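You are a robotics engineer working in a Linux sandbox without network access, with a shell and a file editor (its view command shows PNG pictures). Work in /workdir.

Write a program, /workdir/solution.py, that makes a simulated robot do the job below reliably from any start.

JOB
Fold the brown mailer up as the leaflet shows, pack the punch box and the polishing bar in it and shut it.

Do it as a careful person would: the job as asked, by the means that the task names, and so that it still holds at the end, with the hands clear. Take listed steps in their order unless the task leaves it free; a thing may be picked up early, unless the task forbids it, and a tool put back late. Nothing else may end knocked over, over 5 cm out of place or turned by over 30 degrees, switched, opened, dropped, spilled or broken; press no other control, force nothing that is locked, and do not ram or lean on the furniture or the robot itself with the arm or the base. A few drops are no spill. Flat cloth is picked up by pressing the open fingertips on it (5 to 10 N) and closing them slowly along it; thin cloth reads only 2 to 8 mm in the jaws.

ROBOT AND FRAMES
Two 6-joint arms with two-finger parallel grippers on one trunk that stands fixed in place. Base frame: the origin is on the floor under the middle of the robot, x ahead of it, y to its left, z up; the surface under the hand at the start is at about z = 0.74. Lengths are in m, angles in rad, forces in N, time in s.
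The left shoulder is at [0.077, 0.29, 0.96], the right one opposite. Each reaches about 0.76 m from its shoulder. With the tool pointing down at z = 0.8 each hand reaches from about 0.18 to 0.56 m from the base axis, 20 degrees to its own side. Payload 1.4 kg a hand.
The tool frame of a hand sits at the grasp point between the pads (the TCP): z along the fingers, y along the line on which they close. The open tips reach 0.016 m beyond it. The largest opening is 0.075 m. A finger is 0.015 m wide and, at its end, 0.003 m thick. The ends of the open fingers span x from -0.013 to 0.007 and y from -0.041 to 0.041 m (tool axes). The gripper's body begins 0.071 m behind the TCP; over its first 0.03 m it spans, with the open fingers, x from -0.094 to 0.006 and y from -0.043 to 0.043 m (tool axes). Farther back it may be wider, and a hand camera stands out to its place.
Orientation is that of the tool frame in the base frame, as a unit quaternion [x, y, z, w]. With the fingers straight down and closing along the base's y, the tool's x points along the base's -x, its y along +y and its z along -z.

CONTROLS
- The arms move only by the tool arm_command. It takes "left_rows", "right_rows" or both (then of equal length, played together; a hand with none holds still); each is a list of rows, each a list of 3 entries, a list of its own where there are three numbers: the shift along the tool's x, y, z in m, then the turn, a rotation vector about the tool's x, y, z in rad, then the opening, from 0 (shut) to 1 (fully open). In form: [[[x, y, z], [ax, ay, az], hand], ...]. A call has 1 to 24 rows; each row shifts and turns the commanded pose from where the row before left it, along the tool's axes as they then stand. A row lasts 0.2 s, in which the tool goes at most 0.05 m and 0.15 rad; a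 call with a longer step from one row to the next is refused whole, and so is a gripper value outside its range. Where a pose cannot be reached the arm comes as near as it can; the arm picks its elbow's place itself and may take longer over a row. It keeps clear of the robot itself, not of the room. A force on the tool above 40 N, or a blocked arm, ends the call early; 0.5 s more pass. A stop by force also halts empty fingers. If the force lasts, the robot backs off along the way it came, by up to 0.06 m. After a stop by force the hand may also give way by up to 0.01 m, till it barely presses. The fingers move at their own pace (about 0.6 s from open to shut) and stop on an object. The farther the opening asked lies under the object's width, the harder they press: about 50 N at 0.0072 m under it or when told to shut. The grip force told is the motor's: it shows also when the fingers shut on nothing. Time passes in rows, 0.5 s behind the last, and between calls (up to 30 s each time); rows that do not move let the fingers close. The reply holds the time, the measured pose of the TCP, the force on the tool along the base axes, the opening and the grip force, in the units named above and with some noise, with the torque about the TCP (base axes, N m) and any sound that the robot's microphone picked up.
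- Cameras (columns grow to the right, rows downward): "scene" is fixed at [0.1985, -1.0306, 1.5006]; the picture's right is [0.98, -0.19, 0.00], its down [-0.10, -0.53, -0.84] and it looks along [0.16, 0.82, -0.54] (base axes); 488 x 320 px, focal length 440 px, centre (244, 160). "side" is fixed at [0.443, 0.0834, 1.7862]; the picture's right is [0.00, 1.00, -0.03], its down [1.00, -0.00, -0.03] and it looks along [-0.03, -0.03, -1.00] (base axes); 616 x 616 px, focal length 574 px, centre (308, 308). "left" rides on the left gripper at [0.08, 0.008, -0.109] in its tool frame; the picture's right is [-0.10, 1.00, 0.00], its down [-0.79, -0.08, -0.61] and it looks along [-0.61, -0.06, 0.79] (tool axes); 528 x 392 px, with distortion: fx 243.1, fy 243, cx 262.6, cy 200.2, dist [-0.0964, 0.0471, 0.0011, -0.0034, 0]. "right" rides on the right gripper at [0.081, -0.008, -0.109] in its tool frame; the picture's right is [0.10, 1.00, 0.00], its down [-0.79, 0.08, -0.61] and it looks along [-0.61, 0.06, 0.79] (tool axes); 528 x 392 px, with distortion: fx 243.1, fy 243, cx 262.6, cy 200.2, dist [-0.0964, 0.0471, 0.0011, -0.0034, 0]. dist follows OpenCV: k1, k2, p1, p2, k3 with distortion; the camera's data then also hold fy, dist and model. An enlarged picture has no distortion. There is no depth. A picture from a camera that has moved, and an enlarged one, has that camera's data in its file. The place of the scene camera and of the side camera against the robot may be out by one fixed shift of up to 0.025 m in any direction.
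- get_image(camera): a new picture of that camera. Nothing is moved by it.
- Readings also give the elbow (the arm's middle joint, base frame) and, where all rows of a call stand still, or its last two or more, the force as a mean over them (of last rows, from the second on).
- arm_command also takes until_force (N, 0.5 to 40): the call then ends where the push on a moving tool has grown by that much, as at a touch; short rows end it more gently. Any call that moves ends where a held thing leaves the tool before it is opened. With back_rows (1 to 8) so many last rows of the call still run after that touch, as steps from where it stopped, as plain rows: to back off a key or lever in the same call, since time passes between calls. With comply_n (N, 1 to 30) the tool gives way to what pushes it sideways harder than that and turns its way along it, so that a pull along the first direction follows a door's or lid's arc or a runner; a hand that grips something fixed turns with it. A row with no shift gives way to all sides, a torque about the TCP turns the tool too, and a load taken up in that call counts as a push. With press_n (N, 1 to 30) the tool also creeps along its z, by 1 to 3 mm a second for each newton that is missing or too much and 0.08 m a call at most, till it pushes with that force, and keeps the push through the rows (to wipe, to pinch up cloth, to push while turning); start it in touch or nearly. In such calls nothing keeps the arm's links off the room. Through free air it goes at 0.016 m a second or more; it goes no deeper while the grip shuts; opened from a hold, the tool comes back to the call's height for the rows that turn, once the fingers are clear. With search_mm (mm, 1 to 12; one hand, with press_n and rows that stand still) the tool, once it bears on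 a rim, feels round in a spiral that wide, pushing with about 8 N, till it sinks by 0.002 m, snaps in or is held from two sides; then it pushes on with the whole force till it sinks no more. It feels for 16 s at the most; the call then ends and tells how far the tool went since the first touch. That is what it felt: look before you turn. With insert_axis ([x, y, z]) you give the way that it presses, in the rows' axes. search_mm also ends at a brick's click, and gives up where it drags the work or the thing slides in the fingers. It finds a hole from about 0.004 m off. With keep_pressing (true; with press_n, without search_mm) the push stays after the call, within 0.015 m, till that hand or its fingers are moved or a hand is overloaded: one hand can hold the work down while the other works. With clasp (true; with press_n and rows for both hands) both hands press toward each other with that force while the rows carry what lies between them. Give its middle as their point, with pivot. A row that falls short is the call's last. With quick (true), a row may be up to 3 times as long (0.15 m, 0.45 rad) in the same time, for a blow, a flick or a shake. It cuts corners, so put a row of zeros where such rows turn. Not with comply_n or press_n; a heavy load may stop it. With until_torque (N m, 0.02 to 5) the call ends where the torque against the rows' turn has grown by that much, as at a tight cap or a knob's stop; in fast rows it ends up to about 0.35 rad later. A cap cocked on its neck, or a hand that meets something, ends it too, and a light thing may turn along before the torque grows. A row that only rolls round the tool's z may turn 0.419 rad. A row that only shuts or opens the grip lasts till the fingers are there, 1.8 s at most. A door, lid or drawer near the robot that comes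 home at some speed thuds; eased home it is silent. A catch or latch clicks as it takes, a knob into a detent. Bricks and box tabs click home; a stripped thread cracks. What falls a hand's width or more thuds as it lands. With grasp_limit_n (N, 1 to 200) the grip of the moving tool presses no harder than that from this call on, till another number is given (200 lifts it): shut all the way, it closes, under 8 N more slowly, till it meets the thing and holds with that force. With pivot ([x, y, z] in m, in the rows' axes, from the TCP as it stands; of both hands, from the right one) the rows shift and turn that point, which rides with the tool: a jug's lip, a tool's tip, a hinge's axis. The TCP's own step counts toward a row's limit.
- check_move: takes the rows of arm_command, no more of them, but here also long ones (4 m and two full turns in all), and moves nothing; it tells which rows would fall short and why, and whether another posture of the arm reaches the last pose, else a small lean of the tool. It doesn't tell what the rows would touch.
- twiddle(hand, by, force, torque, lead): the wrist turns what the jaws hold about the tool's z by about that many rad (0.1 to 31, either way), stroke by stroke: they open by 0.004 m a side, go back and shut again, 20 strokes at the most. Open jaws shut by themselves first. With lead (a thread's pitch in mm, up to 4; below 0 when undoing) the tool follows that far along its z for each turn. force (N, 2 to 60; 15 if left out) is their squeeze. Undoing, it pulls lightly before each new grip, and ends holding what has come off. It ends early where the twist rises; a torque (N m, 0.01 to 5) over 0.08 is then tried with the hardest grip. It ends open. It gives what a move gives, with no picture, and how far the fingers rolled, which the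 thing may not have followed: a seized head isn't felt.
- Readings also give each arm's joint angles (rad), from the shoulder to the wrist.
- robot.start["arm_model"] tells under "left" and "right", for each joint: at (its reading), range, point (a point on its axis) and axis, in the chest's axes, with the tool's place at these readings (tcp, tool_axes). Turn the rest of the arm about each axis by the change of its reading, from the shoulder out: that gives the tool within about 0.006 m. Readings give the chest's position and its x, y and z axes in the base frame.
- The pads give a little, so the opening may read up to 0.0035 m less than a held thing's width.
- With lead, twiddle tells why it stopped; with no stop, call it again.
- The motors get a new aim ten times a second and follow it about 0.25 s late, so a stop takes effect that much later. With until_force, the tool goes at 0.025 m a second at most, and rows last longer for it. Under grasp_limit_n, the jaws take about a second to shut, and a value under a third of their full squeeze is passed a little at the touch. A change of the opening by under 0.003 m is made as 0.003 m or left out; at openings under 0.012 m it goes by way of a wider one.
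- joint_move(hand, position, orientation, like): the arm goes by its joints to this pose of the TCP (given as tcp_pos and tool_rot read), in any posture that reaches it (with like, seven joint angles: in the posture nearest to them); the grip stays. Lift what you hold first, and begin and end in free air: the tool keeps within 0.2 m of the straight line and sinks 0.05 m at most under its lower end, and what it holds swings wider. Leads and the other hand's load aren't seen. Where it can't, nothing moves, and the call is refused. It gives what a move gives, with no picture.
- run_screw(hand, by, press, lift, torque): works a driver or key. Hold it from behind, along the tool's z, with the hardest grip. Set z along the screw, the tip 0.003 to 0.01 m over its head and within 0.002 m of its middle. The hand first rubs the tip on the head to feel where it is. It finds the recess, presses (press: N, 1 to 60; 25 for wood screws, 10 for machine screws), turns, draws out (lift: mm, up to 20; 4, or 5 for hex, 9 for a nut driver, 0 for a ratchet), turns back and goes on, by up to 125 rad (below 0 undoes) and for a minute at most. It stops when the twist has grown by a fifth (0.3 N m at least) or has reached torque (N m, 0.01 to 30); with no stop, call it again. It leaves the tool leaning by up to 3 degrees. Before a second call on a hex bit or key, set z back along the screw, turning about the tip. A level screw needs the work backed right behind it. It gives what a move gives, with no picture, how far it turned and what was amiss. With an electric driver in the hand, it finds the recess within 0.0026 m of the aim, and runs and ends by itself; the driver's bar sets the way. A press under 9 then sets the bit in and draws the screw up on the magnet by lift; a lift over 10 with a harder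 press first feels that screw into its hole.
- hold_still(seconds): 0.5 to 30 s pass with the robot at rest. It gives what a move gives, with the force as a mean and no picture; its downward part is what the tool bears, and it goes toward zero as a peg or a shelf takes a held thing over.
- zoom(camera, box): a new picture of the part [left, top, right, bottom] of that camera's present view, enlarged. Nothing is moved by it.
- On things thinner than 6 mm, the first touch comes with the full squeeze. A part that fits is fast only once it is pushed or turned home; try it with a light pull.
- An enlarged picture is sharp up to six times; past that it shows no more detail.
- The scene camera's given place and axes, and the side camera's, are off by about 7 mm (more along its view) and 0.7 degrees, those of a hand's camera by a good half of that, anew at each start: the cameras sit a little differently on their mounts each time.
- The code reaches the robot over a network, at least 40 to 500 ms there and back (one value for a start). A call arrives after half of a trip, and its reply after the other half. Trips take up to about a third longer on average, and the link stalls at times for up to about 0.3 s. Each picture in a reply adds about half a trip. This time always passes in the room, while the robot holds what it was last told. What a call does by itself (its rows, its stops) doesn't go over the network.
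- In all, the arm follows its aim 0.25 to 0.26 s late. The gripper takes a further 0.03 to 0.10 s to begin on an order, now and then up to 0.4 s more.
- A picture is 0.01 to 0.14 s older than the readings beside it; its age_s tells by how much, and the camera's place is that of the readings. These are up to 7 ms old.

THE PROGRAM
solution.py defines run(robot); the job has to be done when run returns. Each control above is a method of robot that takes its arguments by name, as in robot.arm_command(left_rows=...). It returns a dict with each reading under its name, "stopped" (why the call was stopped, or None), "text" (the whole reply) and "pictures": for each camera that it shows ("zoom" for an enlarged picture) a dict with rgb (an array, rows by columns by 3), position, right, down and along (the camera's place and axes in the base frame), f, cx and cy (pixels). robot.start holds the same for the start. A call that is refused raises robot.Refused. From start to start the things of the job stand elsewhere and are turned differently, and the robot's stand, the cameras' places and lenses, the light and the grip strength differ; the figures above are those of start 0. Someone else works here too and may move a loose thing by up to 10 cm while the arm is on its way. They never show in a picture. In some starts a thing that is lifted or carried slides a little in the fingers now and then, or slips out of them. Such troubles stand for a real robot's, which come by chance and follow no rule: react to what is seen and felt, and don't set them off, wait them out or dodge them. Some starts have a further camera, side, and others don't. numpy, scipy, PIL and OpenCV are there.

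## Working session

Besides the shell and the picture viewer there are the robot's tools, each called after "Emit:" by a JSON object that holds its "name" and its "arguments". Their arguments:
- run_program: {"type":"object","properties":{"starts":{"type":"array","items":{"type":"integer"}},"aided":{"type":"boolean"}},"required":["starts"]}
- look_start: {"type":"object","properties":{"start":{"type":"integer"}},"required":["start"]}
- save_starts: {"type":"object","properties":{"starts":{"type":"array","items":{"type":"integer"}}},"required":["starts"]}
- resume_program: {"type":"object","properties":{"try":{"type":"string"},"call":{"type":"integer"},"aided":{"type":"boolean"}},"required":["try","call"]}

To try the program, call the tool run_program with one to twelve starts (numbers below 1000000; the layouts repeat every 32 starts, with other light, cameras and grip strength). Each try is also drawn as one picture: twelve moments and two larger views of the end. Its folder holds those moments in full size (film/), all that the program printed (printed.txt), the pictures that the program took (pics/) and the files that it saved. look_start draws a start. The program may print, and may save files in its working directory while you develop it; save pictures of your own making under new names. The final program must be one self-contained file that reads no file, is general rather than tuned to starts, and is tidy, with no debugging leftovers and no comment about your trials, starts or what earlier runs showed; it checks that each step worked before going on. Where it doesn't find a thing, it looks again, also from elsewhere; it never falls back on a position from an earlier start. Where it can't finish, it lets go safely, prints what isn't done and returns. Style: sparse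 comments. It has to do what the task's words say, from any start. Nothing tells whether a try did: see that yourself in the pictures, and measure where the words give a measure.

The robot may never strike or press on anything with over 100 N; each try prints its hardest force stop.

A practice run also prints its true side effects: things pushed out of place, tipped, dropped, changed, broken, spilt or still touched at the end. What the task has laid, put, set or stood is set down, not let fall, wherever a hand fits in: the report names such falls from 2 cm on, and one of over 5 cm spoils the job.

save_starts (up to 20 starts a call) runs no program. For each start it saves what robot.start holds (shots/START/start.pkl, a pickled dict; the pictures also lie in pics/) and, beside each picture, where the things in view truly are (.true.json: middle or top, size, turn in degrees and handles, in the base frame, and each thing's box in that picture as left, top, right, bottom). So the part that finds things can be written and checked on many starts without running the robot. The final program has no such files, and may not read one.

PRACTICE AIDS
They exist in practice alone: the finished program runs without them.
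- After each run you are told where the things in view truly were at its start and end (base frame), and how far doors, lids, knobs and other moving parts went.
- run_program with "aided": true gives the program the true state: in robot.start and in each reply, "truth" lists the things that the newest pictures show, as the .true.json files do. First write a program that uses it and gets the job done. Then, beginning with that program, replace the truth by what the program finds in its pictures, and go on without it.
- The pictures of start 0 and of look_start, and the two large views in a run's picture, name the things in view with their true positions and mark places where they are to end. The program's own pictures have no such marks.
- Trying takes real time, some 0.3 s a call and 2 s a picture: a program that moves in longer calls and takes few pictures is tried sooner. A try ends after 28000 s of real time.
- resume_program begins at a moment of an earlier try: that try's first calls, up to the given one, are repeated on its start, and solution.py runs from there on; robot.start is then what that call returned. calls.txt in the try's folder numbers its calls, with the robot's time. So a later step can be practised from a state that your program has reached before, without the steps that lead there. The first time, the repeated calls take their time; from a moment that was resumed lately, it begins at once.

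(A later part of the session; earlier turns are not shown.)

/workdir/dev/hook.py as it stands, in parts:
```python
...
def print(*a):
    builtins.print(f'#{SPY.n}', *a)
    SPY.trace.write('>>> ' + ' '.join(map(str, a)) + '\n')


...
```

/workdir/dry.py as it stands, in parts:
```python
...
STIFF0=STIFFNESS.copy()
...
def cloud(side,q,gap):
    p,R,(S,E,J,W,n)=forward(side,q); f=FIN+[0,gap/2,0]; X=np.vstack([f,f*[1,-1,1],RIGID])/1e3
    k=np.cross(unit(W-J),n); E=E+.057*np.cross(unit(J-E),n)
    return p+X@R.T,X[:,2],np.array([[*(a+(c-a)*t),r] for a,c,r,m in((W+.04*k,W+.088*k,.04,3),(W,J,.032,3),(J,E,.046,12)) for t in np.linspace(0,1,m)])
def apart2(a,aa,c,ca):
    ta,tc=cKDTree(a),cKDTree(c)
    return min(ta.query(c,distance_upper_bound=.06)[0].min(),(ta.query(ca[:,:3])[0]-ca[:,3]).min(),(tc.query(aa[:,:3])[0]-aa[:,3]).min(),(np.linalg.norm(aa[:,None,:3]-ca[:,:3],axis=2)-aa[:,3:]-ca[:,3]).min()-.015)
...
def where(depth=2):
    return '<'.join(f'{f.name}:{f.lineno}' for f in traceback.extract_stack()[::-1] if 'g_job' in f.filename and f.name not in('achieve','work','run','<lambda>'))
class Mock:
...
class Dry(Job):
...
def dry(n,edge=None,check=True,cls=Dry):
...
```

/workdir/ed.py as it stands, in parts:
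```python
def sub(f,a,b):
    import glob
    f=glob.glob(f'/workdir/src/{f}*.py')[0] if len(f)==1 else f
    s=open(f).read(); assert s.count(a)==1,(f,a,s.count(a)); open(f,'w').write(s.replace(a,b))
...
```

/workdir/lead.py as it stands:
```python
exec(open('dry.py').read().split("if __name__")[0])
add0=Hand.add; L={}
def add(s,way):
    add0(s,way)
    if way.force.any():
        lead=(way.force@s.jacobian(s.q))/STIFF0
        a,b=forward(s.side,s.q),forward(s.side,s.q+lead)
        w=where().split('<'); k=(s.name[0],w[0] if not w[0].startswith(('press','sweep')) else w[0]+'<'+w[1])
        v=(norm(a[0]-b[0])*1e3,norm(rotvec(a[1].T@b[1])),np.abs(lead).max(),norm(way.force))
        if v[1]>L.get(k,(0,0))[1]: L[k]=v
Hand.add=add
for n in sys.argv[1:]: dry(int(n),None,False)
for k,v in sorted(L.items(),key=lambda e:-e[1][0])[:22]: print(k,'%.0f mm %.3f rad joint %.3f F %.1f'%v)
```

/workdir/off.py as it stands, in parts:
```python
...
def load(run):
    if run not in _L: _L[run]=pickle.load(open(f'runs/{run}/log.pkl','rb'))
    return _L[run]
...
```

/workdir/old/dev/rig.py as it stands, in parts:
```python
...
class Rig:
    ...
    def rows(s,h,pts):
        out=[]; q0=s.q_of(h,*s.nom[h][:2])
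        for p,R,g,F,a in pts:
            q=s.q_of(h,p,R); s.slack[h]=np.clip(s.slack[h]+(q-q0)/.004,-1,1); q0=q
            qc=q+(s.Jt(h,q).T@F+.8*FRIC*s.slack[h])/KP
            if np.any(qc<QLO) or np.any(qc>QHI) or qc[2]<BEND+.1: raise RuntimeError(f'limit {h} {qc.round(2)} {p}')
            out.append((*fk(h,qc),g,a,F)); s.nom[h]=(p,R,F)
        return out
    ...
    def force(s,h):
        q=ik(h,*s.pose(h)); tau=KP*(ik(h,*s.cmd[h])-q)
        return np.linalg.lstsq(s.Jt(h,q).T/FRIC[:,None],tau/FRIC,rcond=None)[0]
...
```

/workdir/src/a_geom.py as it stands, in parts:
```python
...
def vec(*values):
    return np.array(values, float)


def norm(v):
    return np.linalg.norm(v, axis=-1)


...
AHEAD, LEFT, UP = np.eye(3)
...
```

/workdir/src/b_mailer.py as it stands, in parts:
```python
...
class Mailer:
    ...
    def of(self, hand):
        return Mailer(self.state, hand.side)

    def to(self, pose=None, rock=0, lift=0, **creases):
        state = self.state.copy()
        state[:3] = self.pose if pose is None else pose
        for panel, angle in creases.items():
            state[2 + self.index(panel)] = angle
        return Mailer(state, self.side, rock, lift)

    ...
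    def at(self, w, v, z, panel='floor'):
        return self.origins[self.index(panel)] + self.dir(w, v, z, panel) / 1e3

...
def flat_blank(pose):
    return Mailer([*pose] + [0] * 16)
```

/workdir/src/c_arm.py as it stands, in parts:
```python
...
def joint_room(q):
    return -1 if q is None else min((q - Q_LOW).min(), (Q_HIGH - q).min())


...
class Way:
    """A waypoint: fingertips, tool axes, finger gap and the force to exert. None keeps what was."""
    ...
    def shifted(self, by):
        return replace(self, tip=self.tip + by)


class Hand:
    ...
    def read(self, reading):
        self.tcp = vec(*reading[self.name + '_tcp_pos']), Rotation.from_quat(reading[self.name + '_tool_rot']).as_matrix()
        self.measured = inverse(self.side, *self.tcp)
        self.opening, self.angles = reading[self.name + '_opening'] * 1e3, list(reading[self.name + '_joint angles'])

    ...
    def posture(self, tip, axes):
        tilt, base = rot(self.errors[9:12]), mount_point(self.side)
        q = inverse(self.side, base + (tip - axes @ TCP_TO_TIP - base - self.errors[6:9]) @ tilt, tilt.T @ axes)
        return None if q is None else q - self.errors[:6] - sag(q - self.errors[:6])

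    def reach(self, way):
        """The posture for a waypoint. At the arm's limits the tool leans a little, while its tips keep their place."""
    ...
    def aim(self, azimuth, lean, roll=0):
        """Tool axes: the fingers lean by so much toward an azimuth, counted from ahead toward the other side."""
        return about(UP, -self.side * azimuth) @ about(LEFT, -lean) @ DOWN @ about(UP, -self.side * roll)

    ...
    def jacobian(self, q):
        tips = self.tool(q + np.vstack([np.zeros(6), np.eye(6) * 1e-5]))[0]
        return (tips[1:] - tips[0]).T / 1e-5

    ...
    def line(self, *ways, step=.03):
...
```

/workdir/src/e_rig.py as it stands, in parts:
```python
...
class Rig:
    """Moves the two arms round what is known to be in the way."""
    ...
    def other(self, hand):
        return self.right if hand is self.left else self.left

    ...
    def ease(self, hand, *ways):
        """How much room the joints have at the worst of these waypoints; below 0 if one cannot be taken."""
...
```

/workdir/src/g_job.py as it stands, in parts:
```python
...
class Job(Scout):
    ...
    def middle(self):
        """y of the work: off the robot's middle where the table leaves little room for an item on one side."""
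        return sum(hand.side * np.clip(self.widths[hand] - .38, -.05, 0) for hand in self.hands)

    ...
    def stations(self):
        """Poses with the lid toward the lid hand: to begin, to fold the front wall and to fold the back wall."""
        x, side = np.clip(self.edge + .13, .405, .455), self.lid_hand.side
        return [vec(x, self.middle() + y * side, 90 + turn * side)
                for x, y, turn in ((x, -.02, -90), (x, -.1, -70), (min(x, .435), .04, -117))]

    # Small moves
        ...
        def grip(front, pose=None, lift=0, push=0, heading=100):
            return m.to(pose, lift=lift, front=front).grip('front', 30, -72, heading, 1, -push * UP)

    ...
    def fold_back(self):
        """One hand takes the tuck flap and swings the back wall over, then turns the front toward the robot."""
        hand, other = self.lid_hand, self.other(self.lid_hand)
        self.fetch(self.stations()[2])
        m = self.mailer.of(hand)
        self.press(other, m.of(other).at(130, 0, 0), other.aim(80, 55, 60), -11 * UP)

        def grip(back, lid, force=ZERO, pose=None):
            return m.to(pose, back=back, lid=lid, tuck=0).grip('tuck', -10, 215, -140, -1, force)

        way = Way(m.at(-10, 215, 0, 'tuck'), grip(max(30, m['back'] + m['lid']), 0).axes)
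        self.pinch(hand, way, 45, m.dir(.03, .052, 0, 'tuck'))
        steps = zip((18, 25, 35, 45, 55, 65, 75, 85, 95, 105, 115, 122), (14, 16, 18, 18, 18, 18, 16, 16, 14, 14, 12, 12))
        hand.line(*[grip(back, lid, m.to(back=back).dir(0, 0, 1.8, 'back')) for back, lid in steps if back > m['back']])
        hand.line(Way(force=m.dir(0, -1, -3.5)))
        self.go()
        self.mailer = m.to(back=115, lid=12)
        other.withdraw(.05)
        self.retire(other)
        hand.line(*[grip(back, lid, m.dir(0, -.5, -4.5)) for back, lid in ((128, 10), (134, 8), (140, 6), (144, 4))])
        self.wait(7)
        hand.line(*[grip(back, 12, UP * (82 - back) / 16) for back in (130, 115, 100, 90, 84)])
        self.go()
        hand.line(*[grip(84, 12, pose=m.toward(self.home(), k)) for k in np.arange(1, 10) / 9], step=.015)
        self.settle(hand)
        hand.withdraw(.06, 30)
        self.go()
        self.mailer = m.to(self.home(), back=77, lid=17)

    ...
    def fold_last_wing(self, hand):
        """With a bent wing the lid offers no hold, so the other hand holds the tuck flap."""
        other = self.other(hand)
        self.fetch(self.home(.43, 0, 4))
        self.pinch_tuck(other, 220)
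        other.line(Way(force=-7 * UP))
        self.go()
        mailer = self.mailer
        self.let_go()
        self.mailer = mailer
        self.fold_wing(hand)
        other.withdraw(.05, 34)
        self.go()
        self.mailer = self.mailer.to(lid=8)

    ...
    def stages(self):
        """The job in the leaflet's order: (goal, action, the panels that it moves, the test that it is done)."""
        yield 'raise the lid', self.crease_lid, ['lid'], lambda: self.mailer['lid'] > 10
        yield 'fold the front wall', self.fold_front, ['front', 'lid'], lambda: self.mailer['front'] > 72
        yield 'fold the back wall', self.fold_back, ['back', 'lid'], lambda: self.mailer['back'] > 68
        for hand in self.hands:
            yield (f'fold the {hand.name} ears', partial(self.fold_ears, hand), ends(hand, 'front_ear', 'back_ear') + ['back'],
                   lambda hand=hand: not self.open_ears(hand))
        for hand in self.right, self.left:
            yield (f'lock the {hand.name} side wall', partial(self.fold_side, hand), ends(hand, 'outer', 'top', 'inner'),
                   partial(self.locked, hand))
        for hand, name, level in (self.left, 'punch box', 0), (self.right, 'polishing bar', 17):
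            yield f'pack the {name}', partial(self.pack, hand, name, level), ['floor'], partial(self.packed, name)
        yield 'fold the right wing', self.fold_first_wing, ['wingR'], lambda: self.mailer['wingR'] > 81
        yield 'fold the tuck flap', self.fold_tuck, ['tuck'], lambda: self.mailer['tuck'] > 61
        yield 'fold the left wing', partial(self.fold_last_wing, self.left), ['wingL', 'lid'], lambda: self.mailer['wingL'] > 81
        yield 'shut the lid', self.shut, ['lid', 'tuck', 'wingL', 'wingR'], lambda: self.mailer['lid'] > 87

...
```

```bash
cd /workdir && sed -i "s/v=(norm(a\[0\]-b\[0\])\*1e3,norm(rotvec(a\[1\].T@b\[1\])),np.abs(lead).max(),norm(way.force))/v=(norm(a[0]-b[0])*1e3,norm(rotvec(a[1].T@b[1])),np.abs(lead).max(),norm(way.force),np.round(lead,2),np.round(s.q,2))/; s/F %.1f'%v/F %.1f %s q %s'%v/; s/-e\[1\]\[0\])\[:22\]/-e[1][2])[:20]/" lead.py && sed -i '1a np.set_printoptions(precision=2,suppress=True,linewidth=200)' lead.py && python3 lead.py 9 2>&1 | tail -22; sed -n '338,342p' runs/072_start9/calls.txt | cut -c1-600
```

```text
9 0.3 ok 238 calls 695 s 100 pics cpu 12
    park pol -5->[ 0.64 -0.35 30.  ] 38
('l', 'upright:130') 116 mm 0.418 rad joint 0.247 F 14.1 [0.01 0.08 0.06 0.25 0.07 0.03] q [ 0.33  0.43  2.21 -0.34  0.8  -1.05]
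('l', 'sweep:88<fold_tuck:706') 104 mm 0.386 rad joint 0.210 F 14.9 [0.02 0.08 0.07 0.21 0.09 0.02] q [ 0.28  0.53  1.89  0.16  0.67 -0.89]
('r', 'upright:130') 103 mm 0.374 rad joint 0.199 F 14.3 [0.01 0.08 0.07 0.2  0.1  0.02] q [ 0.28  0.53  1.91  0.08  0.69 -1.  ]
('l', 'sweep:88<fold_wing:668') 100 mm 0.366 rad joint 0.195 F 14.6 [0.02 0.08 0.07 0.19 0.1  0.02] q [ 0.28  0.53  1.89  0.16  0.67 -0.89]
('l', 'fold_tuck:709') 98 mm 0.359 rad joint 0.188 F 14.5 [0.01 0.08 0.07 0.19 0.1  0.02] q [ 0.28  0.53  1.89  0.16  0.67 -0.89]
('l', 'fold_wing:670') 97 mm 0.352 rad joint 0.183 F 14.5 [0.01 0.08 0.06 0.18 0.1  0.01] q [ 0.28  0.53  1.89  0.16  0.67 -0.89]
('r', 'sweep:88<fold_wing:668') 77 mm 0.265 rad joint 0.180 F 7.1 [ 0.01  0.04  0.03  0.18 -0.02  0.03] q [ 0.59  0.44  2.54 -1.2   1.24 -1.42]
('l', 'upright:138') 97 mm 0.350 rad joint 0.179 F 14.4 [0.01 0.08 0.06 0.18 0.11 0.01] q [ 0.27  0.55  1.84  0.19  0.66 -0.9 ]
('l', 'fold_tuck:705') 95 mm 0.346 rad joint 0.178 F 14.4 [0.01 0.08 0.06 0.18 0.11 0.01] q [ 0.28  0.53  1.89  0.16  0.67 -0.89]
('r', 'fold_wing:670') 75 mm 0.258 rad joint 0.176 F 7.0 [ 0.    0.04  0.03  0.18 -0.    0.03] q [ 0.59  0.44  2.54 -1.2   1.24 -1.42]
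('r', 'fold_last_wing:719') 74 mm 0.257 rad joint 0.176 F 7.0 [0.   0.04 0.03 0.18 0.   0.03] q [ 0.59  0.44  2.54 -1.2   1.24 -1.42]
('r', 'upright:138') 95 mm 0.343 rad joint 0.165 F 14.4 [0.01 0.08 0.06 0.17 0.12 0.01] q [ 0.26  0.61  1.73  0.31  0.63 -0.99]
('r', 'crease_lid:256') 44 mm 0.167 rad joint 0.160 F 9.0 [ 0.04 -0.   -0.01 -0.04 -0.16  0.04] q [0.13 0.74 1.72 0.67 1.5  0.13]
('r', 'crease_lid:253') 43 mm 0.162 rad joint 0.156 F 9.3 [ 0.04  0.01 -0.   -0.05 -0.16  0.04] q [0.13 0.75 1.72 0.66 1.5  0.13]
('l', 'let_go:157') 77 mm 0.280 rad joint 0.145 F 11.5 [0.01 0.06 0.05 0.15 0.09 0.01] q [ 0.28  0.53  1.89  0.16  0.67 -0.89]
('r', 'carry:117') 75 mm 0.271 rad joint 0.137 F 11.0 [0.01 0.06 0.05 0.14 0.09 0.01] q [ 0.28  0.56  1.84  0.21  0.65 -0.98]
('l', 'carry:117') 76 mm 0.271 rad joint 0.135 F 11.0 [0.01 0.06 0.05 0.14 0.09 0.01] q [ 0.27  0.59  1.77  0.25  0.65 -1.  ]
('r', 'press:64<lower_lid:733') 46 mm 0.154 rad joint 0.133 F 10.0 [ 0.    0.05  0.03  0.02  0.13 -0.03] q [0.22 0.67 1.85 0.26 0.75 0.28]
('l', 'press:64<fold_back:304') 76 mm 0.205 rad joint 0.131 F 11.0 [ 0.    0.07  0.04  0.07  0.13 -0.03] q [0.27 1.18 1.13 0.26 0.74 0.18]
('r', 'lock:505') 101 mm 0.296 rad joint 0.122 F 25.7 [-0.02  0.12  0.07  0.11 -0.03  0.  ] q [0.62 0.48 1.94 0.18 1.87 0.47]
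338 792.3 s arm_command
339 796.1 s arm_command
340 797.8 s arm_command
341 800.6 s arm_command
342 803.4 s arm_command
```

```bash
cd /workdir && cat > hh.py <<'EOF'
"""hand-hand clearances with and without command leads: hh.py start ..."""
exec(open('dry.py').read().split("if __name__")[0])
np.set_printoptions(precision=2,suppress=True,linewidth=200)
go0=Rig.go; L={}
def go(s,**o):
    n=max(len(h.rows) for h in s.hands); w=where().split('<'); w=[x for x in w if x.split(':')[0] not in('press','sweep','enter','pinch')]; w=w[0] if w else '?'
    for i in range(n):
        C=[]
        for h in s.hands:
            way=h.rows[min(i,len(h.rows)-1)][2] if h.rows else h.way
            q=h.reach(way); qc=q+(way.force@h.jacobian(q))/STIFF0
            C.append([cloud(h.side,x,way.gap) for x in (q,qc)])
        d=np.array([apart2(C[0][a][0],C[0][a][2],C[1][b][0],C[1][b][2]) for a,b in((0,0),(1,0),(0,1),(1,1))])*1e3
        L[w]=np.minimum(L.get(w,99),d)
    return go0(s,**o)
Rig.go=go
for n in sys.argv[1:]:
    L.clear(); dry(int(n),None,False); print('  middle',JOB.middle(),JOB.lid_hand.name)
    for k,v in L.items():
        if v.min()<float(os.environ.get('LIM',25)): print('   ',k,np.round(v))
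EOF
python3 hh.py 19 9 2>&1 | tail -60
```

```text
19 0.3 ok 241 calls 687 s 97 pics cpu 20
    park pun -5->[  0.32   0.24 -90.  ] 17
    park pol -5->[ 0.38 -0.37  0.  ] 37
  middle -0.05 left
    set_down:557 [24. 24. 28. 31.]
    set_down:562 [23. 23. 26. 32.]
    drag:198 [25. 44. 24. 41.]
    fold_back:314 [15. 16. 10. 12.]
    fold_back:317 [15. 25. 11. 19.]
    fold_back:319 [ 9. 20.  9. 20.]
    fold_back:321 [16. 20. 16. 20.]
    shut:776 [25. 41. 24. 37.]
    shut:779 [25. 25. 24. 24.]
9 0.3 ok 238 calls 695 s 100 pics cpu 21
    park pol -5->[ 0.64 -0.35 30.  ] 38
  middle 0.0 right
     [16. 16. 16. 16.]
    set_down:557 [24. 24. 28. 31.]
    set_down:562 [23. 23. 26. 32.]
    drag:198 [25. 34. 37. 40.]
    fold_back:304 [20. 20. 20. 20.]
    fold_back:314 [26. 21. 26. 21.]
    fold_back:317 [26. 22. 31. 27.]
    fold_ears:343 [24. 24. 24. 24.]
    shut:776 [25. 41. 24. 37.]
    shut:779 [25. 25. 24. 24.]
```

```bash
cd /workdir && cat > /tmp/fb.py <<'EOF'
import os; os.chdir('/workdir')
exec(open('dry.py').read().split("if __name__")[0])
np.set_printoptions(precision=2,suppress=True,linewidth=200)
go0=Rig.go
def parts(a,aa,c,ca):
    ta,tc=cKDTree(a),cKDTree(c)
    return [ta.query(c,distance_upper_bound=.1)[0].min(),(ta.query(ca[:,:3])[0]-ca[:,3]).min(),(tc.query(aa[:,:3])[0]-aa[:,3]).min(),(np.linalg.norm(aa[:,None,:3]-ca[:,:3],axis=2)-aa[:,3:]-ca[:,3]).min()-.015]
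def go(s,**o):
    n=max(len(h.rows) for h in s.hands); w=where().split('<')[0]
    if w.startswith('fold_back'):
      for i in range(n):
        C=[]
        for h in s.hands:
            way=h.rows[min(i,len(h.rows)-1)][2] if h.rows else h.way
            q=h.reach(way); qc=q+(way.force@h.jacobian(q))/STIFF0
            C.append([cloud(h.side,x,way.gap) for x in (q,qc)])
        d=np.array([parts(C[0][a][0],C[0][a][2],C[1][b][0],C[1][b][2]) for a,b in((0,0),(0,1))])*1e3
        h=s.lid_hand; way=h.rows[min(i,len(h.rows)-1)][2] if h.rows else h.way
        if d.min()<35: print(w,i,np.round(d).ravel(),np.round(way.tip*1e3))
    return go0(s,**o)
Rig.go=go
dry(int(sys.argv[1]),None,False)
EOF
python3 /tmp/fb.py 19
```

```text
fold_back:314 21 [ inf  79. 239.  31.  inf  70. 260.  30.] [425. -43. 888.]
fold_back:314 22 [ inf  79. 227.  20.  inf  67. 246.  17.] [420. -53. 882.]
fold_back:314 23 [ inf  79. 216.  15.  inf  68. 234.  12.] [416. -60. 876.]
fold_back:314 24 [ inf  79. 207.  15.  inf  68. 223.  10.] [412. -67. 870.]
fold_back:314 25 [ inf  79. 207.  15.  inf  68. 223.  10.] [412. -67. 870.]
fold_back:317 0 [ inf  79. 207.  15.  inf  71. 219.  11.] [412. -67. 870.]
fold_back:317 1 [ inf  79. 207.  15.  inf  73. 215.  12.] [412. -67. 870.]
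fold_back:317 2 [ inf  79. 207.  15.  inf  76. 211.  14.] [412. -67. 870.]
fold_back:317 3 [ inf  79. 207.  15.  inf  79. 207.  15.] [412. -67. 870.]
fold_back:317 4 [ inf  79. 207.  15.  inf  79. 207.  15.] [412. -67. 870.]
fold_back:317 5 [ inf  79. 207.  15.  inf  79. 207.  15.] [412. -67. 870.]
fold_back:317 6 [ inf  79. 207.  15.  inf  79. 207.  15.] [412. -67. 870.]
fold_back:317 7 [ inf  96. 199.  28.  inf  96. 199.  28.] [412. -67. 870.]
fold_back:319 1 [ inf 230.  23. 127.  inf 230.  23. 127.] [403. -85. 851.]
fold_back:319 2 [ inf 236.  12. 134.  inf 236.  12. 134.] [399. -93. 840.]
fold_back:319 3 [ inf 240.   9. 140.  inf 240.   9. 140.] [397. -97. 834.]
fold_back:321 0 [ inf 234.  16. 132.  inf 234.  16. 132.] [401. -89. 844.]
fold_back:321 1 [ inf 230.  25. 127.  inf 230.  25. 127.] [404. -82. 853.]
19 0.3 ok 241 calls 687 s 97 pics cpu 12
    park pun -5->[  0.32   0.24 -90.  ] 17
    park pol -5->[ 0.38 -0.37  0.  ] 37
```

```bash
cd /workdir && cat ed.py | head -30 && python3 - <<'EOF'
from ed import *
sub('g','''        return [vec(x, self.middle() + y * side, 90 + turn * side)
                for x, y, turn in ((x, -.02, -90), (x, -.1, -70), (min(x, .435), .04, -117))]
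''','''        return [vec(x, self.middle() - .02 * side, 90 - 90 * side), vec(x, self.middle() - .1 * side, 90 - 70 * side),
                vec(min(x, .435), .04 * side, 90 - 117 * side)]
''')
sub('g','''        other.line(Way(force=-7 * UP))
        self.go()
        mailer = self.mailer''','''        other.line(Way(force=-2 * UP), Way(force=-4.6 * UP))
        self.go()
        mailer = self.mailer''')
sub('g',"lambda: self.mailer['lid'] > 87","lambda: self.mailer['lid'] > 86")
EOF
python3 - <<'EOF'
import pickle,numpy as np
E=pickle.load(open('/workdir/edges.pkl','rb'))
for n in range(32): print(n,np.round(E[n],3), end=' | ' if n%4<3 else '\n')
EOF
```

```text
def sub(f,a,b):
    import glob
    f=glob.glob(f'/workdir/src/{f}*.py')[0] if len(f)==1 else f
    s=open(f).read(); assert s.count(a)==1,(f,a,s.count(a)); open(f,'w').write(s.replace(a,b))
def between(f,a,b,new):
    import glob
    f=glob.glob(f'/workdir/src/{f}*.py')[0] if len(f)==1 else f
    s=open(f).read(); assert s.count(a)==1,(f,a,s.count(a)); i=s.index(a); j=s.index(b,i+1) if b else len(s); open(f,'w').write(s[:i]+new+s[j:])
0 [0.254 0.414 0.442] | 1 [0.254 0.462 0.394] | 2 [0.254 0.314 0.542] | 3 [0.404 0.464 0.392]
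4 [0.304 0.414 0.442] | 5 [0.202 0.466 0.394] | 6 [0.204 0.364 0.492] | 7 [0.254 0.464 0.392]
8 [0.304 0.464 0.392] | 9 [0.304 0.464 0.392] | 10 [0.204 0.414 0.444] | 11 [0.354 0.364 0.492]
12 [0.354 0.514 0.342] | 13 [0.304 0.514 0.342] | 14 [0.354 0.364 0.492] | 15 [0.304 0.464 0.392]
16 [0.354 0.364 0.492] | 17 [0.354 0.414 0.442] | 18 [0.254 0.464 0.394] | 19 [0.304 0.312 0.542]
20 [0.254 0.314 0.544] | 21 [0.204 0.364 0.496] | 22 [0.304 0.362 0.494] | 23 [0.204 0.46  0.394]
24 [0.304 0.464 0.394] | 25 [0.304 0.314 0.542] | 26 [0.204 0.364 0.492] | 27 [0.304 0.514 0.342]
28 [0.304 0.364 0.496] | 29 [0.304 0.414 0.442] | 30 [0.254 0.516 0.342] | 31 [0.254 0.464 0.392]
```

```bash
cd /workdir && (python3 dry.py 2 19 20 25 12 13 > a.txt 2>&1 &  python3 dry.py 27 30 6 11 22 28 > b.txt 2>&1; wait); grep -v "joint" a.txt b.txt -h | cut -c1-160
```

```text
2 0.25 ok 243 calls 687 s 101 pics cpu 19
    park pun -5->[  0.3    0.26 -60.  ] 14
    park pun 19->NONE
    park pol 18->[ 0.47 -0.42  0.  ] 40
    park pun 19->NONE
    pinch:74<fold_back:310: l LEAFLET -9
19 0.3 ok 244 calls 703 s 97 pics cpu 18
    park pun -5->[  0.34   0.24 -90.  ] 2
    park pun 7->NONE
    park pol -5->[ 0.38 -0.37  0.  ] 37
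    park pun 7->NONE
    pinch:74<fold_back:310: l LEAFLET -9
20 0.25 ok 245 calls 694 s 104 pics cpu 17
    park pun -5->[  0.3    0.26 -60.  ] 14
    park pun 19->NONE
    park pun 19->NONE
    pinch:74<fold_back:310: l LEAFLET -9
25 0.3 ok 241 calls 680 s 97 pics cpu 16
    park pun -5->[0.4  0.26 0.  ] 18
    park pol -5->[ 0.44 -0.44 30.  ] 35
12 0.35 ok 242 calls 689 s 101 pics cpu 17
    park pun -5->[0.52 0.4  0.  ] 36
    park pol -5->[ 0.67 -0.3   0.  ] 33
13 0.3 ok 241 calls 701 s 101 pics cpu 17
    park pun -5->[0.55 0.41 0.  ] 37
    park pol -5->[ 0.4  -0.32  0.  ] 34
27 0.3 ok 246 calls 707 s 101 pics cpu 18
    park pun -5->[0.5 0.4 0. ] 36
    park pol -5->[  0.65  -0.29 -60.  ] 21
30 0.25 ok 238 calls 689 s 100 pics cpu 16
    park pol -5->[  0.27  -0.27 -90.  ] 39
6 0.2 ok 245 calls 706 s 101 pics cpu 18
    park pun -5->[  0.26   0.28 -90.  ] 33
    park pol -5->[  0.28  -0.38 -90.  ] 38
11 0.35 ok 231 calls 664 s 96 pics cpu 15
    park pun -5->[0.69 0.28 0.  ] 40
22 0.3 ok 245 calls 707 s 101 pics cpu 17
    park pun -5->[0.4  0.34 0.  ] 30
    park pol -5->[ 0.58 -0.39  0.  ] 35
28 0.3 ok 239 calls 682 s 97 pics cpu 18
    park pun -5->[0.4  0.34 0.  ] 29
    park pol -5->[ 0.5  -0.41 30.  ] 36
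```

```bash
cd /workdir && python3 - <<'EOF'
from ed import *
sub('g',"vec(min(x, .435), .04 * side, 90 - 117 * side)]","vec(min(x, .435), .7 * self.middle() + .04 * side, 90 - 117 * side)]")
sub('g',"other.aim(80, 55, 60), -11 * UP","other.aim(90, 55, 60), -11 * UP")
EOF
(python3 /tmp/fb.py 19 > a.txt 2>&1; python3 dry.py 2 20 25 >> a.txt) &  python3 dry.py 27 3 12 5 > b.txt 2>&1; wait; cut -c1-160 a.txt b.txt | grep -v "joint" ; grep fold_back a.txt b.txt | grep joint
```

```text
fold_back:314 22 [ inf  77. 245.  18.  inf  65. 268.  20.] [420. -38. 882.]
fold_back:314 23 [ inf  78. 235.   8.  inf  65. 256.   8.] [416. -45. 876.]
fold_back:314 24 [ inf  78. 225.   2.  inf  66. 245.   0.] [412. -52. 870.]
fold_back:314 25 [ inf  78. 225.   2.  inf  66. 245.   0.] [412. -52. 870.]
fold_back:317 0 [ inf  78. 225.   2.  inf  69. 240.   0.] [412. -52. 870.]
fold_back:317 1 [ inf  78. 225.   2.  inf  72. 235.   0.] [412. -52. 870.]
fold_back:317 2 [ inf  78. 225.   2.  inf  75. 230.   1.] [412. -52. 870.]
fold_back:317 3 [ inf  78. 225.   2.  inf  78. 225.   2.] [412. -52. 870.]
fold_back:317 4 [ inf  78. 225.   2.  inf  78. 225.   2.] [412. -52. 870.]
fold_back:317 5 [ inf  78. 225.   2.  inf  78. 225.   2.] [412. -52. 870.]
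fold_back:317 6 [ inf  78. 225.   2.  inf  78. 225.   2.] [412. -52. 870.]
fold_back:317 7 [ inf  95. 221.  14.  inf  95. 221.  14.] [412. -52. 870.]
fold_back:317 8 [ inf 111. 218.  25.  inf 111. 218.  25.] [412. -52. 870.]
fold_back:319 2 [ inf 246.  28. 143.  inf 246.  28. 143.] [399. -78. 840.]
fold_back:319 3 [ inf 250.  23. 148.  inf 250.  23. 148.] [397. -82. 834.]
fold_back:321 0 [ inf 244.  31. 141.  inf 244.  31. 141.] [401. -74. 844.]
19 0.3 ok 241 calls 687 s 97 pics cpu 13
    park pun -5->[  0.32   0.24 -90.  ] 18
    park pol -5->[ 0.38 -0.37  0.  ] 37
2 0.25 ok 245 calls 692 s 101 pics cpu 18
    park pun -5->[  0.27   0.24 -90.  ] 35
    park pol 18->[ 0.47 -0.42  0.  ] 40
    : HANDS 4
20 0.25 ok 247 calls 716 s 104 pics cpu 16
    park pun -5->[  0.27   0.24 -90.  ] 35
25 0.3 ok 238 calls 686 s 97 pics cpu 17
    park pun -5->[0.4  0.26 0.  ] 18
    park pol -5->[ 0.47 -0.46 30.  ] 36
27 0.3 ok 246 calls 711 s 101 pics cpu 20
    park pun -5->[0.5 0.4 0. ] 36
    park pol -5->[ 0.64 -0.3  30.  ] 24
    fold_back:314: HANDS 5
    fold_back:317: HANDS 5
    roll:422<fold_side:390: HANDS 7
3 0.4 ok 244 calls 709 s 101 pics cpu 19
    park pun -5->[  0.65   0.36 -30.  ] 42
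    park pol -5->[ 0.69 -0.28  0.  ] 33
12 0.35 ok 243 calls 706 s 101 pics cpu 18
    park pun -5->[0.52 0.4  0.  ] 36
    park pol -5->[ 0.67 -0.27  0.  ] 33
    fold_back:314: HANDS 2
    fold_back:317: HANDS 2
5 0.2 ok 244 calls 703 s 101 pics cpu 19
    park pun -5->[0.49 0.37 0.  ] 40
    park pol 11->[  0.26  -0.28 -90.  ] 42
```

```bash
cd /workdir && python3 - <<'EOF'
from ed import *
sub('g',"other.aim(90, 55, 60), -11 * UP","other.aim(69, 55, 60), -11 * UP")
EOF
(python3 /tmp/fb.py 19 > a.txt 2>&1; LIM=22 python3 hh.py 27 12 >> a.txt) &  python3 dry.py 3 12 5 1 27 > b.txt 2>&1; wait; cut -c1-160 a.txt b.txt | grep -v "joint" ; grep fold_back a.txt b.txt | grep joint
```

```text
fold_back:314 21 [ inf  71. 222.  35.  inf  65. 239.  34.] [425. -28. 888.]
fold_back:314 22 [ inf  68. 211.  23.  inf  58. 226.  22.] [420. -38. 882.]
fold_back:314 23 [ inf  68. 201.  19.  inf  56. 214.  15.] [416. -45. 876.]
fold_back:314 24 [ 97.  69. 192.  18.  inf  57. 203.  13.] [412. -52. 870.]
fold_back:314 25 [ 97.  69. 192.  18.  inf  57. 203.  13.] [412. -52. 870.]
fold_back:317 0 [ 97.  69. 192.  18.  inf  60. 200.  14.] [412. -52. 870.]
fold_back:317 1 [ 97.  69. 192.  18.  inf  63. 198.  15.] [412. -52. 870.]
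fold_back:317 2 [ 97.  69. 192.  18.  inf  66. 195.  17.] [412. -52. 870.]
fold_back:317 3 [ 97.  69. 192.  18.  97.  69. 192.  18.] [412. -52. 870.]
fold_back:317 4 [ 97.  69. 192.  18.  97.  69. 192.  18.] [412. -52. 870.]
fold_back:317 5 [ 97.  69. 192.  18.  97.  69. 192.  18.] [412. -52. 870.]
fold_back:317 6 [ 97.  69. 192.  18.  97.  69. 192.  18.] [412. -52. 870.]
fold_back:317 7 [ inf  81. 179.  28.  inf  81. 179.  28.] [412. -52. 870.]
fold_back:319 2 [ inf 246.  28. 143.  inf 246.  28. 143.] [399. -78. 840.]
fold_back:319 3 [ inf 250.  23. 148.  inf 250.  23. 148.] [397. -82. 834.]
fold_back:321 0 [ inf 244.  31. 141.  inf 244.  31. 141.] [401. -74. 844.]
19 0.3 ok 241 calls 687 s 97 pics cpu 14
    park pun -5->[  0.32   0.24 -90.  ] 18
    park pol -5->[ 0.38 -0.37  0.  ] 37
27 0.3 ok 246 calls 711 s 101 pics cpu 26
    park pun -5->[0.5 0.4 0. ] 36
    park pol -5->[ 0.64 -0.3  30.  ] 24
  middle 0.03399999999999992 right
     [19. 19. 19. 19.]
    fold_back:314 [19. 15. 21. 16.]
    fold_back:317 [19. 16. 26. 22.]
    roll:422 [7. 7. 7. 7.]
12 0.35 ok 243 calls 706 s 101 pics cpu 24
    park pun -5->[0.52 0.4  0.  ] 36
    park pol -5->[ 0.67 -0.27  0.  ] 33
  middle 0.03399999999999992 right
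    crease_lid:245 [9. 9. 9. 9.]
    fold_back:314 [17. 12. 18. 14.]
    fold_back:317 [17. 13. 23. 19.]
    hold_lid:106 [16. 16. 16. 16.]
3 0.4 ok 244 calls 709 s 101 pics cpu 20
    park pun -5->[  0.65   0.36 -30.  ] 42
    park pol -5->[ 0.69 -0.28  0.  ] 33
12 0.35 ok 243 calls 706 s 101 pics cpu 20
    park pun -5->[0.52 0.4  0.  ] 36
    park pol -5->[ 0.67 -0.27  0.  ] 33
5 0.2 ok 244 calls 704 s 101 pics cpu 18
    park pun -5->[0.49 0.37 0.  ] 40
    park pol 11->[  0.26  -0.28 -90.  ] 42
1 0.25 ok 238 calls 681 s 97 pics cpu 19
    park pun -5->[  0.29   0.39 -90.  ] 36
    park pol -5->[ 0.39 -0.35  0.  ] 35
27 0.3 ok 246 calls 711 s 101 pics cpu 21
    park pun -5->[0.5 0.4 0. ] 36
    park pol -5->[ 0.64 -0.3  30.  ] 24
    roll:422<fold_side:390: HANDS 7
```

```bash
cd /workdir && cat > /tmp/fb2.py <<'EOF'
import os; os.chdir('/workdir')
exec(open('dry.py').read().split("if __name__")[0])
m0=Mock(19,False); j=Dry(m0); j.edge=.3; j.widths={h:.4 for h in j.hands}
res=[]
for az,lean,w,roll in itertools.product((45,55,65,75,85),(35,45,55,62),(120,130,150),(60,)):
    worst=[9,9]
    for hand,mid,x in ((j.left,-.035,.43),(j.left,-.035,.405),(j.right,.024,.435),(j.right,0,.435),(j.left,.024,.435)):
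        other=j.other(hand); s=hand.side
        m=flat_blank(vec(x,mid+.04*s,90-117*s)).of(hand)
        ax=other.aim(az,lean,roll); way=Way(m.of(other).at(w,0,1.5),ax)
        worst[1]=min(worst[1],j.ease(other,way,way.shifted(UP*.035)))
        if worst[1]<0: break
        q=other.reach(way); C=[cloud(other.side,x_,0) for x_ in (q,q+(-11*UP@other.jacobian(q))/STIFF0)]
        for back,lid in ((65,18),(85,16),(105,14),(122,12)):
            g=m.to(back=back,lid=lid,tuck=0).grip('tuck',-10,215,-140,-1)
            D=cloud(hand.side,hand.reach(g),0)
            worst[0]=min(worst[0],*[apart2(D[0],D[2],c[0],c[2]) for c in C])
    res.append((round(worst[0]*1e3),round(worst[1],2),az,lean,w,roll))
for r in sorted(res,reverse=True):
    if r[1]>0 and r[0]>10: print(r)
EOF
python3 /tmp/fb2.py | head -40
```

```text
(19, np.float64(0.67), 75, 55, 150, 60)
(17, np.float64(0.78), 65, 55, 150, 60)
(14, np.float64(0.68), 75, 55, 130, 60)
(11, np.float64(0.69), 75, 55, 120, 60)
```

```bash
cd /workdir && cat > /tmp/fb2.py <<'EOF'
import os; os.chdir('/workdir')
exec(open('dry.py').read().split("if __name__")[0])
m0=Mock(19,False); j=Dry(m0); j.edge=.3; j.widths={h:.4 for h in j.hands}
res=[]
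for az,lean,w,turn,head in itertools.product((70,75,80),(50,55,60),(130,145),(111,117,123),(-140,-146)):
    worst=[9,9,9]
    for hand,mid,x in ((j.left,-.035,.43),(j.left,-.035,.405),(j.right,.024,.435),(j.right,0,.435),(j.left,.024,.435),(j.right,-.035,.435)):
        other=j.other(hand); s=hand.side
        m=flat_blank(vec(x,mid+.04*s,90-turn*s)).of(hand)
        ax=other.aim(az,lean,60); way=Way(m.of(other).at(w,0,1.5),ax)
        worst[1]=min(worst[1],j.ease(other,way,way.shifted(UP*.035)))
        if worst[1]<0: break
        q=other.reach(way); C=[cloud(other.side,x_,0) for x_ in (q,q+(-11*UP@other.jacobian(q))/STIFF0)]
        for back,lid in ((18,14),(45,18),(65,18),(85,16),(105,14),(122,12),(144,4)):
            g=m.to(back=back,lid=lid,tuck=0).grip('tuck',-10,215,head,-1)
            worst[2]=min(worst[2],joint_room(hand.posture(g.tip,g.axes)))
            if 60<back<130 and worst[2]>0:
                D=cloud(hand.side,hand.reach(g),0)
                worst[0]=min(worst[0],*[apart2(D[0],D[2],c[0],c[2]) for c in C])
    res.append((round(worst[0]*1e3),float(round(worst[1],2)),float(round(worst[2],2)),az,lean,w,turn,head))
for r in sorted(res,reverse=True):
    if r[1]>0 and r[0]>10 and r[0]<100: print(r)
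EOF
python3 /tmp/fb2.py | head -50
```

```text
(79, 0.59, 0.35, 75, 60, 145, 123, -146)
(77, 0.64, 0.35, 70, 60, 145, 123, -146)
(77, 0.54, 0.35, 80, 60, 145, 123, -146)
(74, 0.66, 0.35, 75, 55, 145, 123, -146)
(74, 0.55, 0.35, 80, 60, 130, 123, -146)
(73, 0.71, 0.35, 70, 55, 145, 123, -146)
(73, 0.6, 0.35, 75, 60, 130, 123, -146)
(72, 0.66, 0.35, 70, 60, 130, 123, -146)
(72, 0.62, 0.35, 80, 55, 145, 123, -146)
(69, 0.7, 0.35, 75, 50, 145, 123, -146)
(69, 0.67, 0.35, 75, 55, 130, 123, -146)
(69, 0.63, 0.35, 80, 55, 130, 123, -146)
(68, 0.79, 0.35, 70, 50, 145, 123, -146)
(67, 0.73, 0.35, 70, 55, 130, 123, -146)
(66, 0.54, 0.35, 80, 50, 145, 123, -146)
(64, 0.75, 0.35, 75, 50, 130, 123, -146)
(63, 0.8, 0.35, 70, 50, 130, 123, -146)
(63, 0.65, 0.35, 80, 50, 130, 123, -146)
(52, 0.59, 0.34, 75, 60, 145, 123, -140)
(51, 0.64, 0.34, 70, 60, 145, 123, -140)
(50, 0.54, 0.34, 80, 60, 145, 123, -140)
(48, 0.6, 0.37, 75, 60, 145, 117, -146)
(47, 0.71, 0.34, 70, 55, 145, 123, -140)
(47, 0.66, 0.37, 70, 60, 145, 117, -146)
(47, 0.66, 0.34, 75, 55, 145, 123, -140)
(47, 0.6, 0.34, 75, 60, 130, 123, -140)
(47, 0.55, 0.34, 80, 60, 130, 123, -140)
(46, 0.55, 0.37, 80, 60, 145, 117, -146)
(45, 0.66, 0.34, 70, 60, 130, 123, -140)
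(45, 0.62, 0.34, 80, 55, 145, 123, -140)
(44, 0.67, 0.37, 75, 55, 145, 117, -146)
(44, 0.61, 0.37, 75, 60, 130, 117, -146)
(44, 0.56, 0.37, 80, 60, 130, 117, -146)
(43, 0.79, 0.34, 70, 50, 145, 123, -140)
(43, 0.73, 0.37, 70, 55, 145, 117, -146)
(43, 0.67, 0.34, 75, 55, 130, 123, -140)
(43, 0.63, 0.34, 80, 55, 130, 123, -140)
(42, 0.7, 0.34, 75, 50, 145, 123, -140)
(42, 0.67, 0.37, 70, 60, 130, 117, -146)
(41, 0.73, 0.34, 70, 55, 130, 123, -140)
(41, 0.52, 0.37, 80, 55, 145, 117, -146)
(40, 0.68, 0.37, 75, 55, 130, 117, -146)
(40, 0.54, 0.34, 80, 50, 145, 123, -140)
(39, 0.74, 0.37, 70, 55, 130, 117, -146)
(39, 0.73, 0.37, 70, 50, 145, 117, -146)
(39, 0.64, 0.37, 80, 55, 130, 117, -146)
(39, 0.59, 0.37, 75, 50, 145, 117, -146)
(38, 0.75, 0.34, 75, 50, 130, 123, -140)
(37, 0.8, 0.34, 70, 50, 130, 123, -140)
(37, 0.65, 0.34, 80, 50, 130, 123, -140)
```

```bash
cd /workdir && python3 - <<'EOF'
from ed import *
sub('g',"other.aim(69, 55, 60), -11 * UP","other.aim(76, 55, 60), -11 * UP")
sub('g',".grip('tuck', -10, 215, -140, -1, force)",".grip('tuck', -10, 215, -145, -1, force)")
sub('g',"90 - 117 * side)]","90 - 118 * side)]")
EOF
(python3 /tmp/fb.py 19 > a.txt 2>&1; python3 dry.py 2 20 25 11 >> a.txt) &  python3 dry.py 3 12 5 1 27 > b.txt 2>&1; wait; cut -c1-160 a.txt b.txt | grep -v "joint" ; grep fold_back a.txt b.txt | grep joint
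```

```text
19 0.3 ok 241 calls 686 s 97 pics cpu 14
    park pun -5->[  0.32   0.24 -90.  ] 21
    park pol -5->[ 0.38 -0.37  0.  ] 37
2 0.25 ok 245 calls 691 s 101 pics cpu 18
    park pun -5->[  0.27   0.24 -90.  ] 33
    park pol 18->[ 0.47 -0.42  0.  ] 40
    pinch:74<fold_back:310: l table 1
    : HANDS 4
20 0.25 ok 247 calls 717 s 104 pics cpu 18
    park pun -5->[  0.27   0.24 -90.  ] 33
    pinch:74<fold_back:310: l table 1
    pinch:74<fold_back:310: l table 1
25 0.3 ok 241 calls 680 s 97 pics cpu 17
    park pun -5->[0.4  0.26 0.  ] 18
    park pol -5->[ 0.46 -0.47 30.  ] 36
    pinch:74<fold_back:310: r table 1
11 0.35 ok 231 calls 658 s 96 pics cpu 16
    park pun -5->[0.67 0.34 0.  ] 35
    pinch:74<fold_back:310: l table 1
    pinch:74<fold_back:310: l table 1
3 0.4 ok 245 calls 710 s 101 pics cpu 18
    park pun -5->[  0.65   0.36 -30.  ] 42
    park pol -5->[ 0.69 -0.28  0.  ] 33
    pinch:74<fold_back:310: r table 1
    pinch:74<fold_back:310: r table 1
12 0.35 ok 242 calls 707 s 101 pics cpu 20
    park pun -5->[0.52 0.4  0.  ] 36
    park pol -5->[ 0.67 -0.28  0.  ] 30
    pinch:74<fold_back:310: r table 1
    pinch:74<fold_back:310: r table 1
5 0.2 ok 245 calls 705 s 101 pics cpu 18
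    park pun -5->[0.49 0.37 0.  ] 40
    park pol 11->[  0.26  -0.28 -90.  ] 40
    pinch:74<fold_back:310: r table 1
    pinch:74<fold_back:310: r table 1
1 0.25 ok 238 calls 681 s 97 pics cpu 17
    park pun -5->[  0.29   0.38 -90.  ] 35
    park pol -5->[ 0.39 -0.35  0.  ] 35
    pinch:74<fold_back:310: l table 1
27 0.3 ok 246 calls 701 s 101 pics cpu 17
    park pun -5->[0.5 0.4 0. ] 36
    park pol -5->[ 0.64 -0.3  30.  ] 24
    pinch:74<fold_back:310: r table 1
```

```bash
cd /workdir && python3 - <<'EOF'
from ed import *
sub('g',".grip('tuck', -10, 215, -145, -1, force)",".grip('tuck', -10, 215, -140, -1, force)")
sub('g',"90 - 118 * side)]","90 - 122 * side)]")
EOF
(python3 /tmp/fb.py 19 > a.txt 2>&1; python3 dry.py 2 20 25 11 >> a.txt) &  python3 dry.py 3 12 5 1 27 > b.txt 2>&1; wait; cut -c1-160 a.txt b.txt | grep -v "joint" ; grep "fold_back\|fold_front" a.txt b.txt | grep joint
```

```text
19 0.3 ok 244 calls 703 s 97 pics cpu 13
    park pun -5->[  0.34   0.24 -90.  ] 17
    park pol -5->[ 0.38 -0.37  0.  ] 37
2 0.25 ok 243 calls 684 s 101 pics cpu 17
    park pun -5->[  0.3    0.26 -60.  ] 34
    park pol 18->[ 0.47 -0.42  0.  ] 40
    fold_back:319: l PLATE 7
20 0.25 ok 246 calls 694 s 104 pics cpu 15
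    park pun -5->[  0.3    0.26 -60.  ] 34
    fold_back:319: l PLATE 7
25 0.3 ok 242 calls 686 s 97 pics cpu 16
    park pun -5->[0.4  0.26 0.  ] 18
    park pol -5->[  0.38  -0.46 -60.  ] 37
11 0.35 ok 233 calls 671 s 96 pics cpu 16
    park pun -5->[0.67 0.34 0.  ] 35
3 0.4 ok 244 calls 709 s 101 pics cpu 19
    park pun -5->[  0.65   0.36 -30.  ] 42
    park pol -5->[ 0.69 -0.29  0.  ] 33
12 0.35 ok 243 calls 707 s 101 pics cpu 19
    park pun -5->[0.52 0.4  0.  ] 36
    park pol -5->[ 0.69 -0.31  0.  ] 37
5 0.2 ok 244 calls 689 s 101 pics cpu 18
    park pun -5->[0.49 0.37 0.  ] 40
    park pol 8->[  0.25  -0.28 -90.  ] 40
    fold_back:319: r PLATE 7
    : HANDS 8
    : HANDS -3
1 0.25 ok 238 calls 693 s 97 pics cpu 17
    park pun -5->[  0.3    0.33 -90.  ] 36
    park pol -5->[ 0.39 -0.35  0.  ] 35
    fold_back:319: l PLATE 7
27 0.3 ok 243 calls 692 s 101 pics cpu 17
    park pun -5->[0.5 0.4 0. ] 36
    park pol -5->[  0.32  -0.27 -90.  ] 39
```

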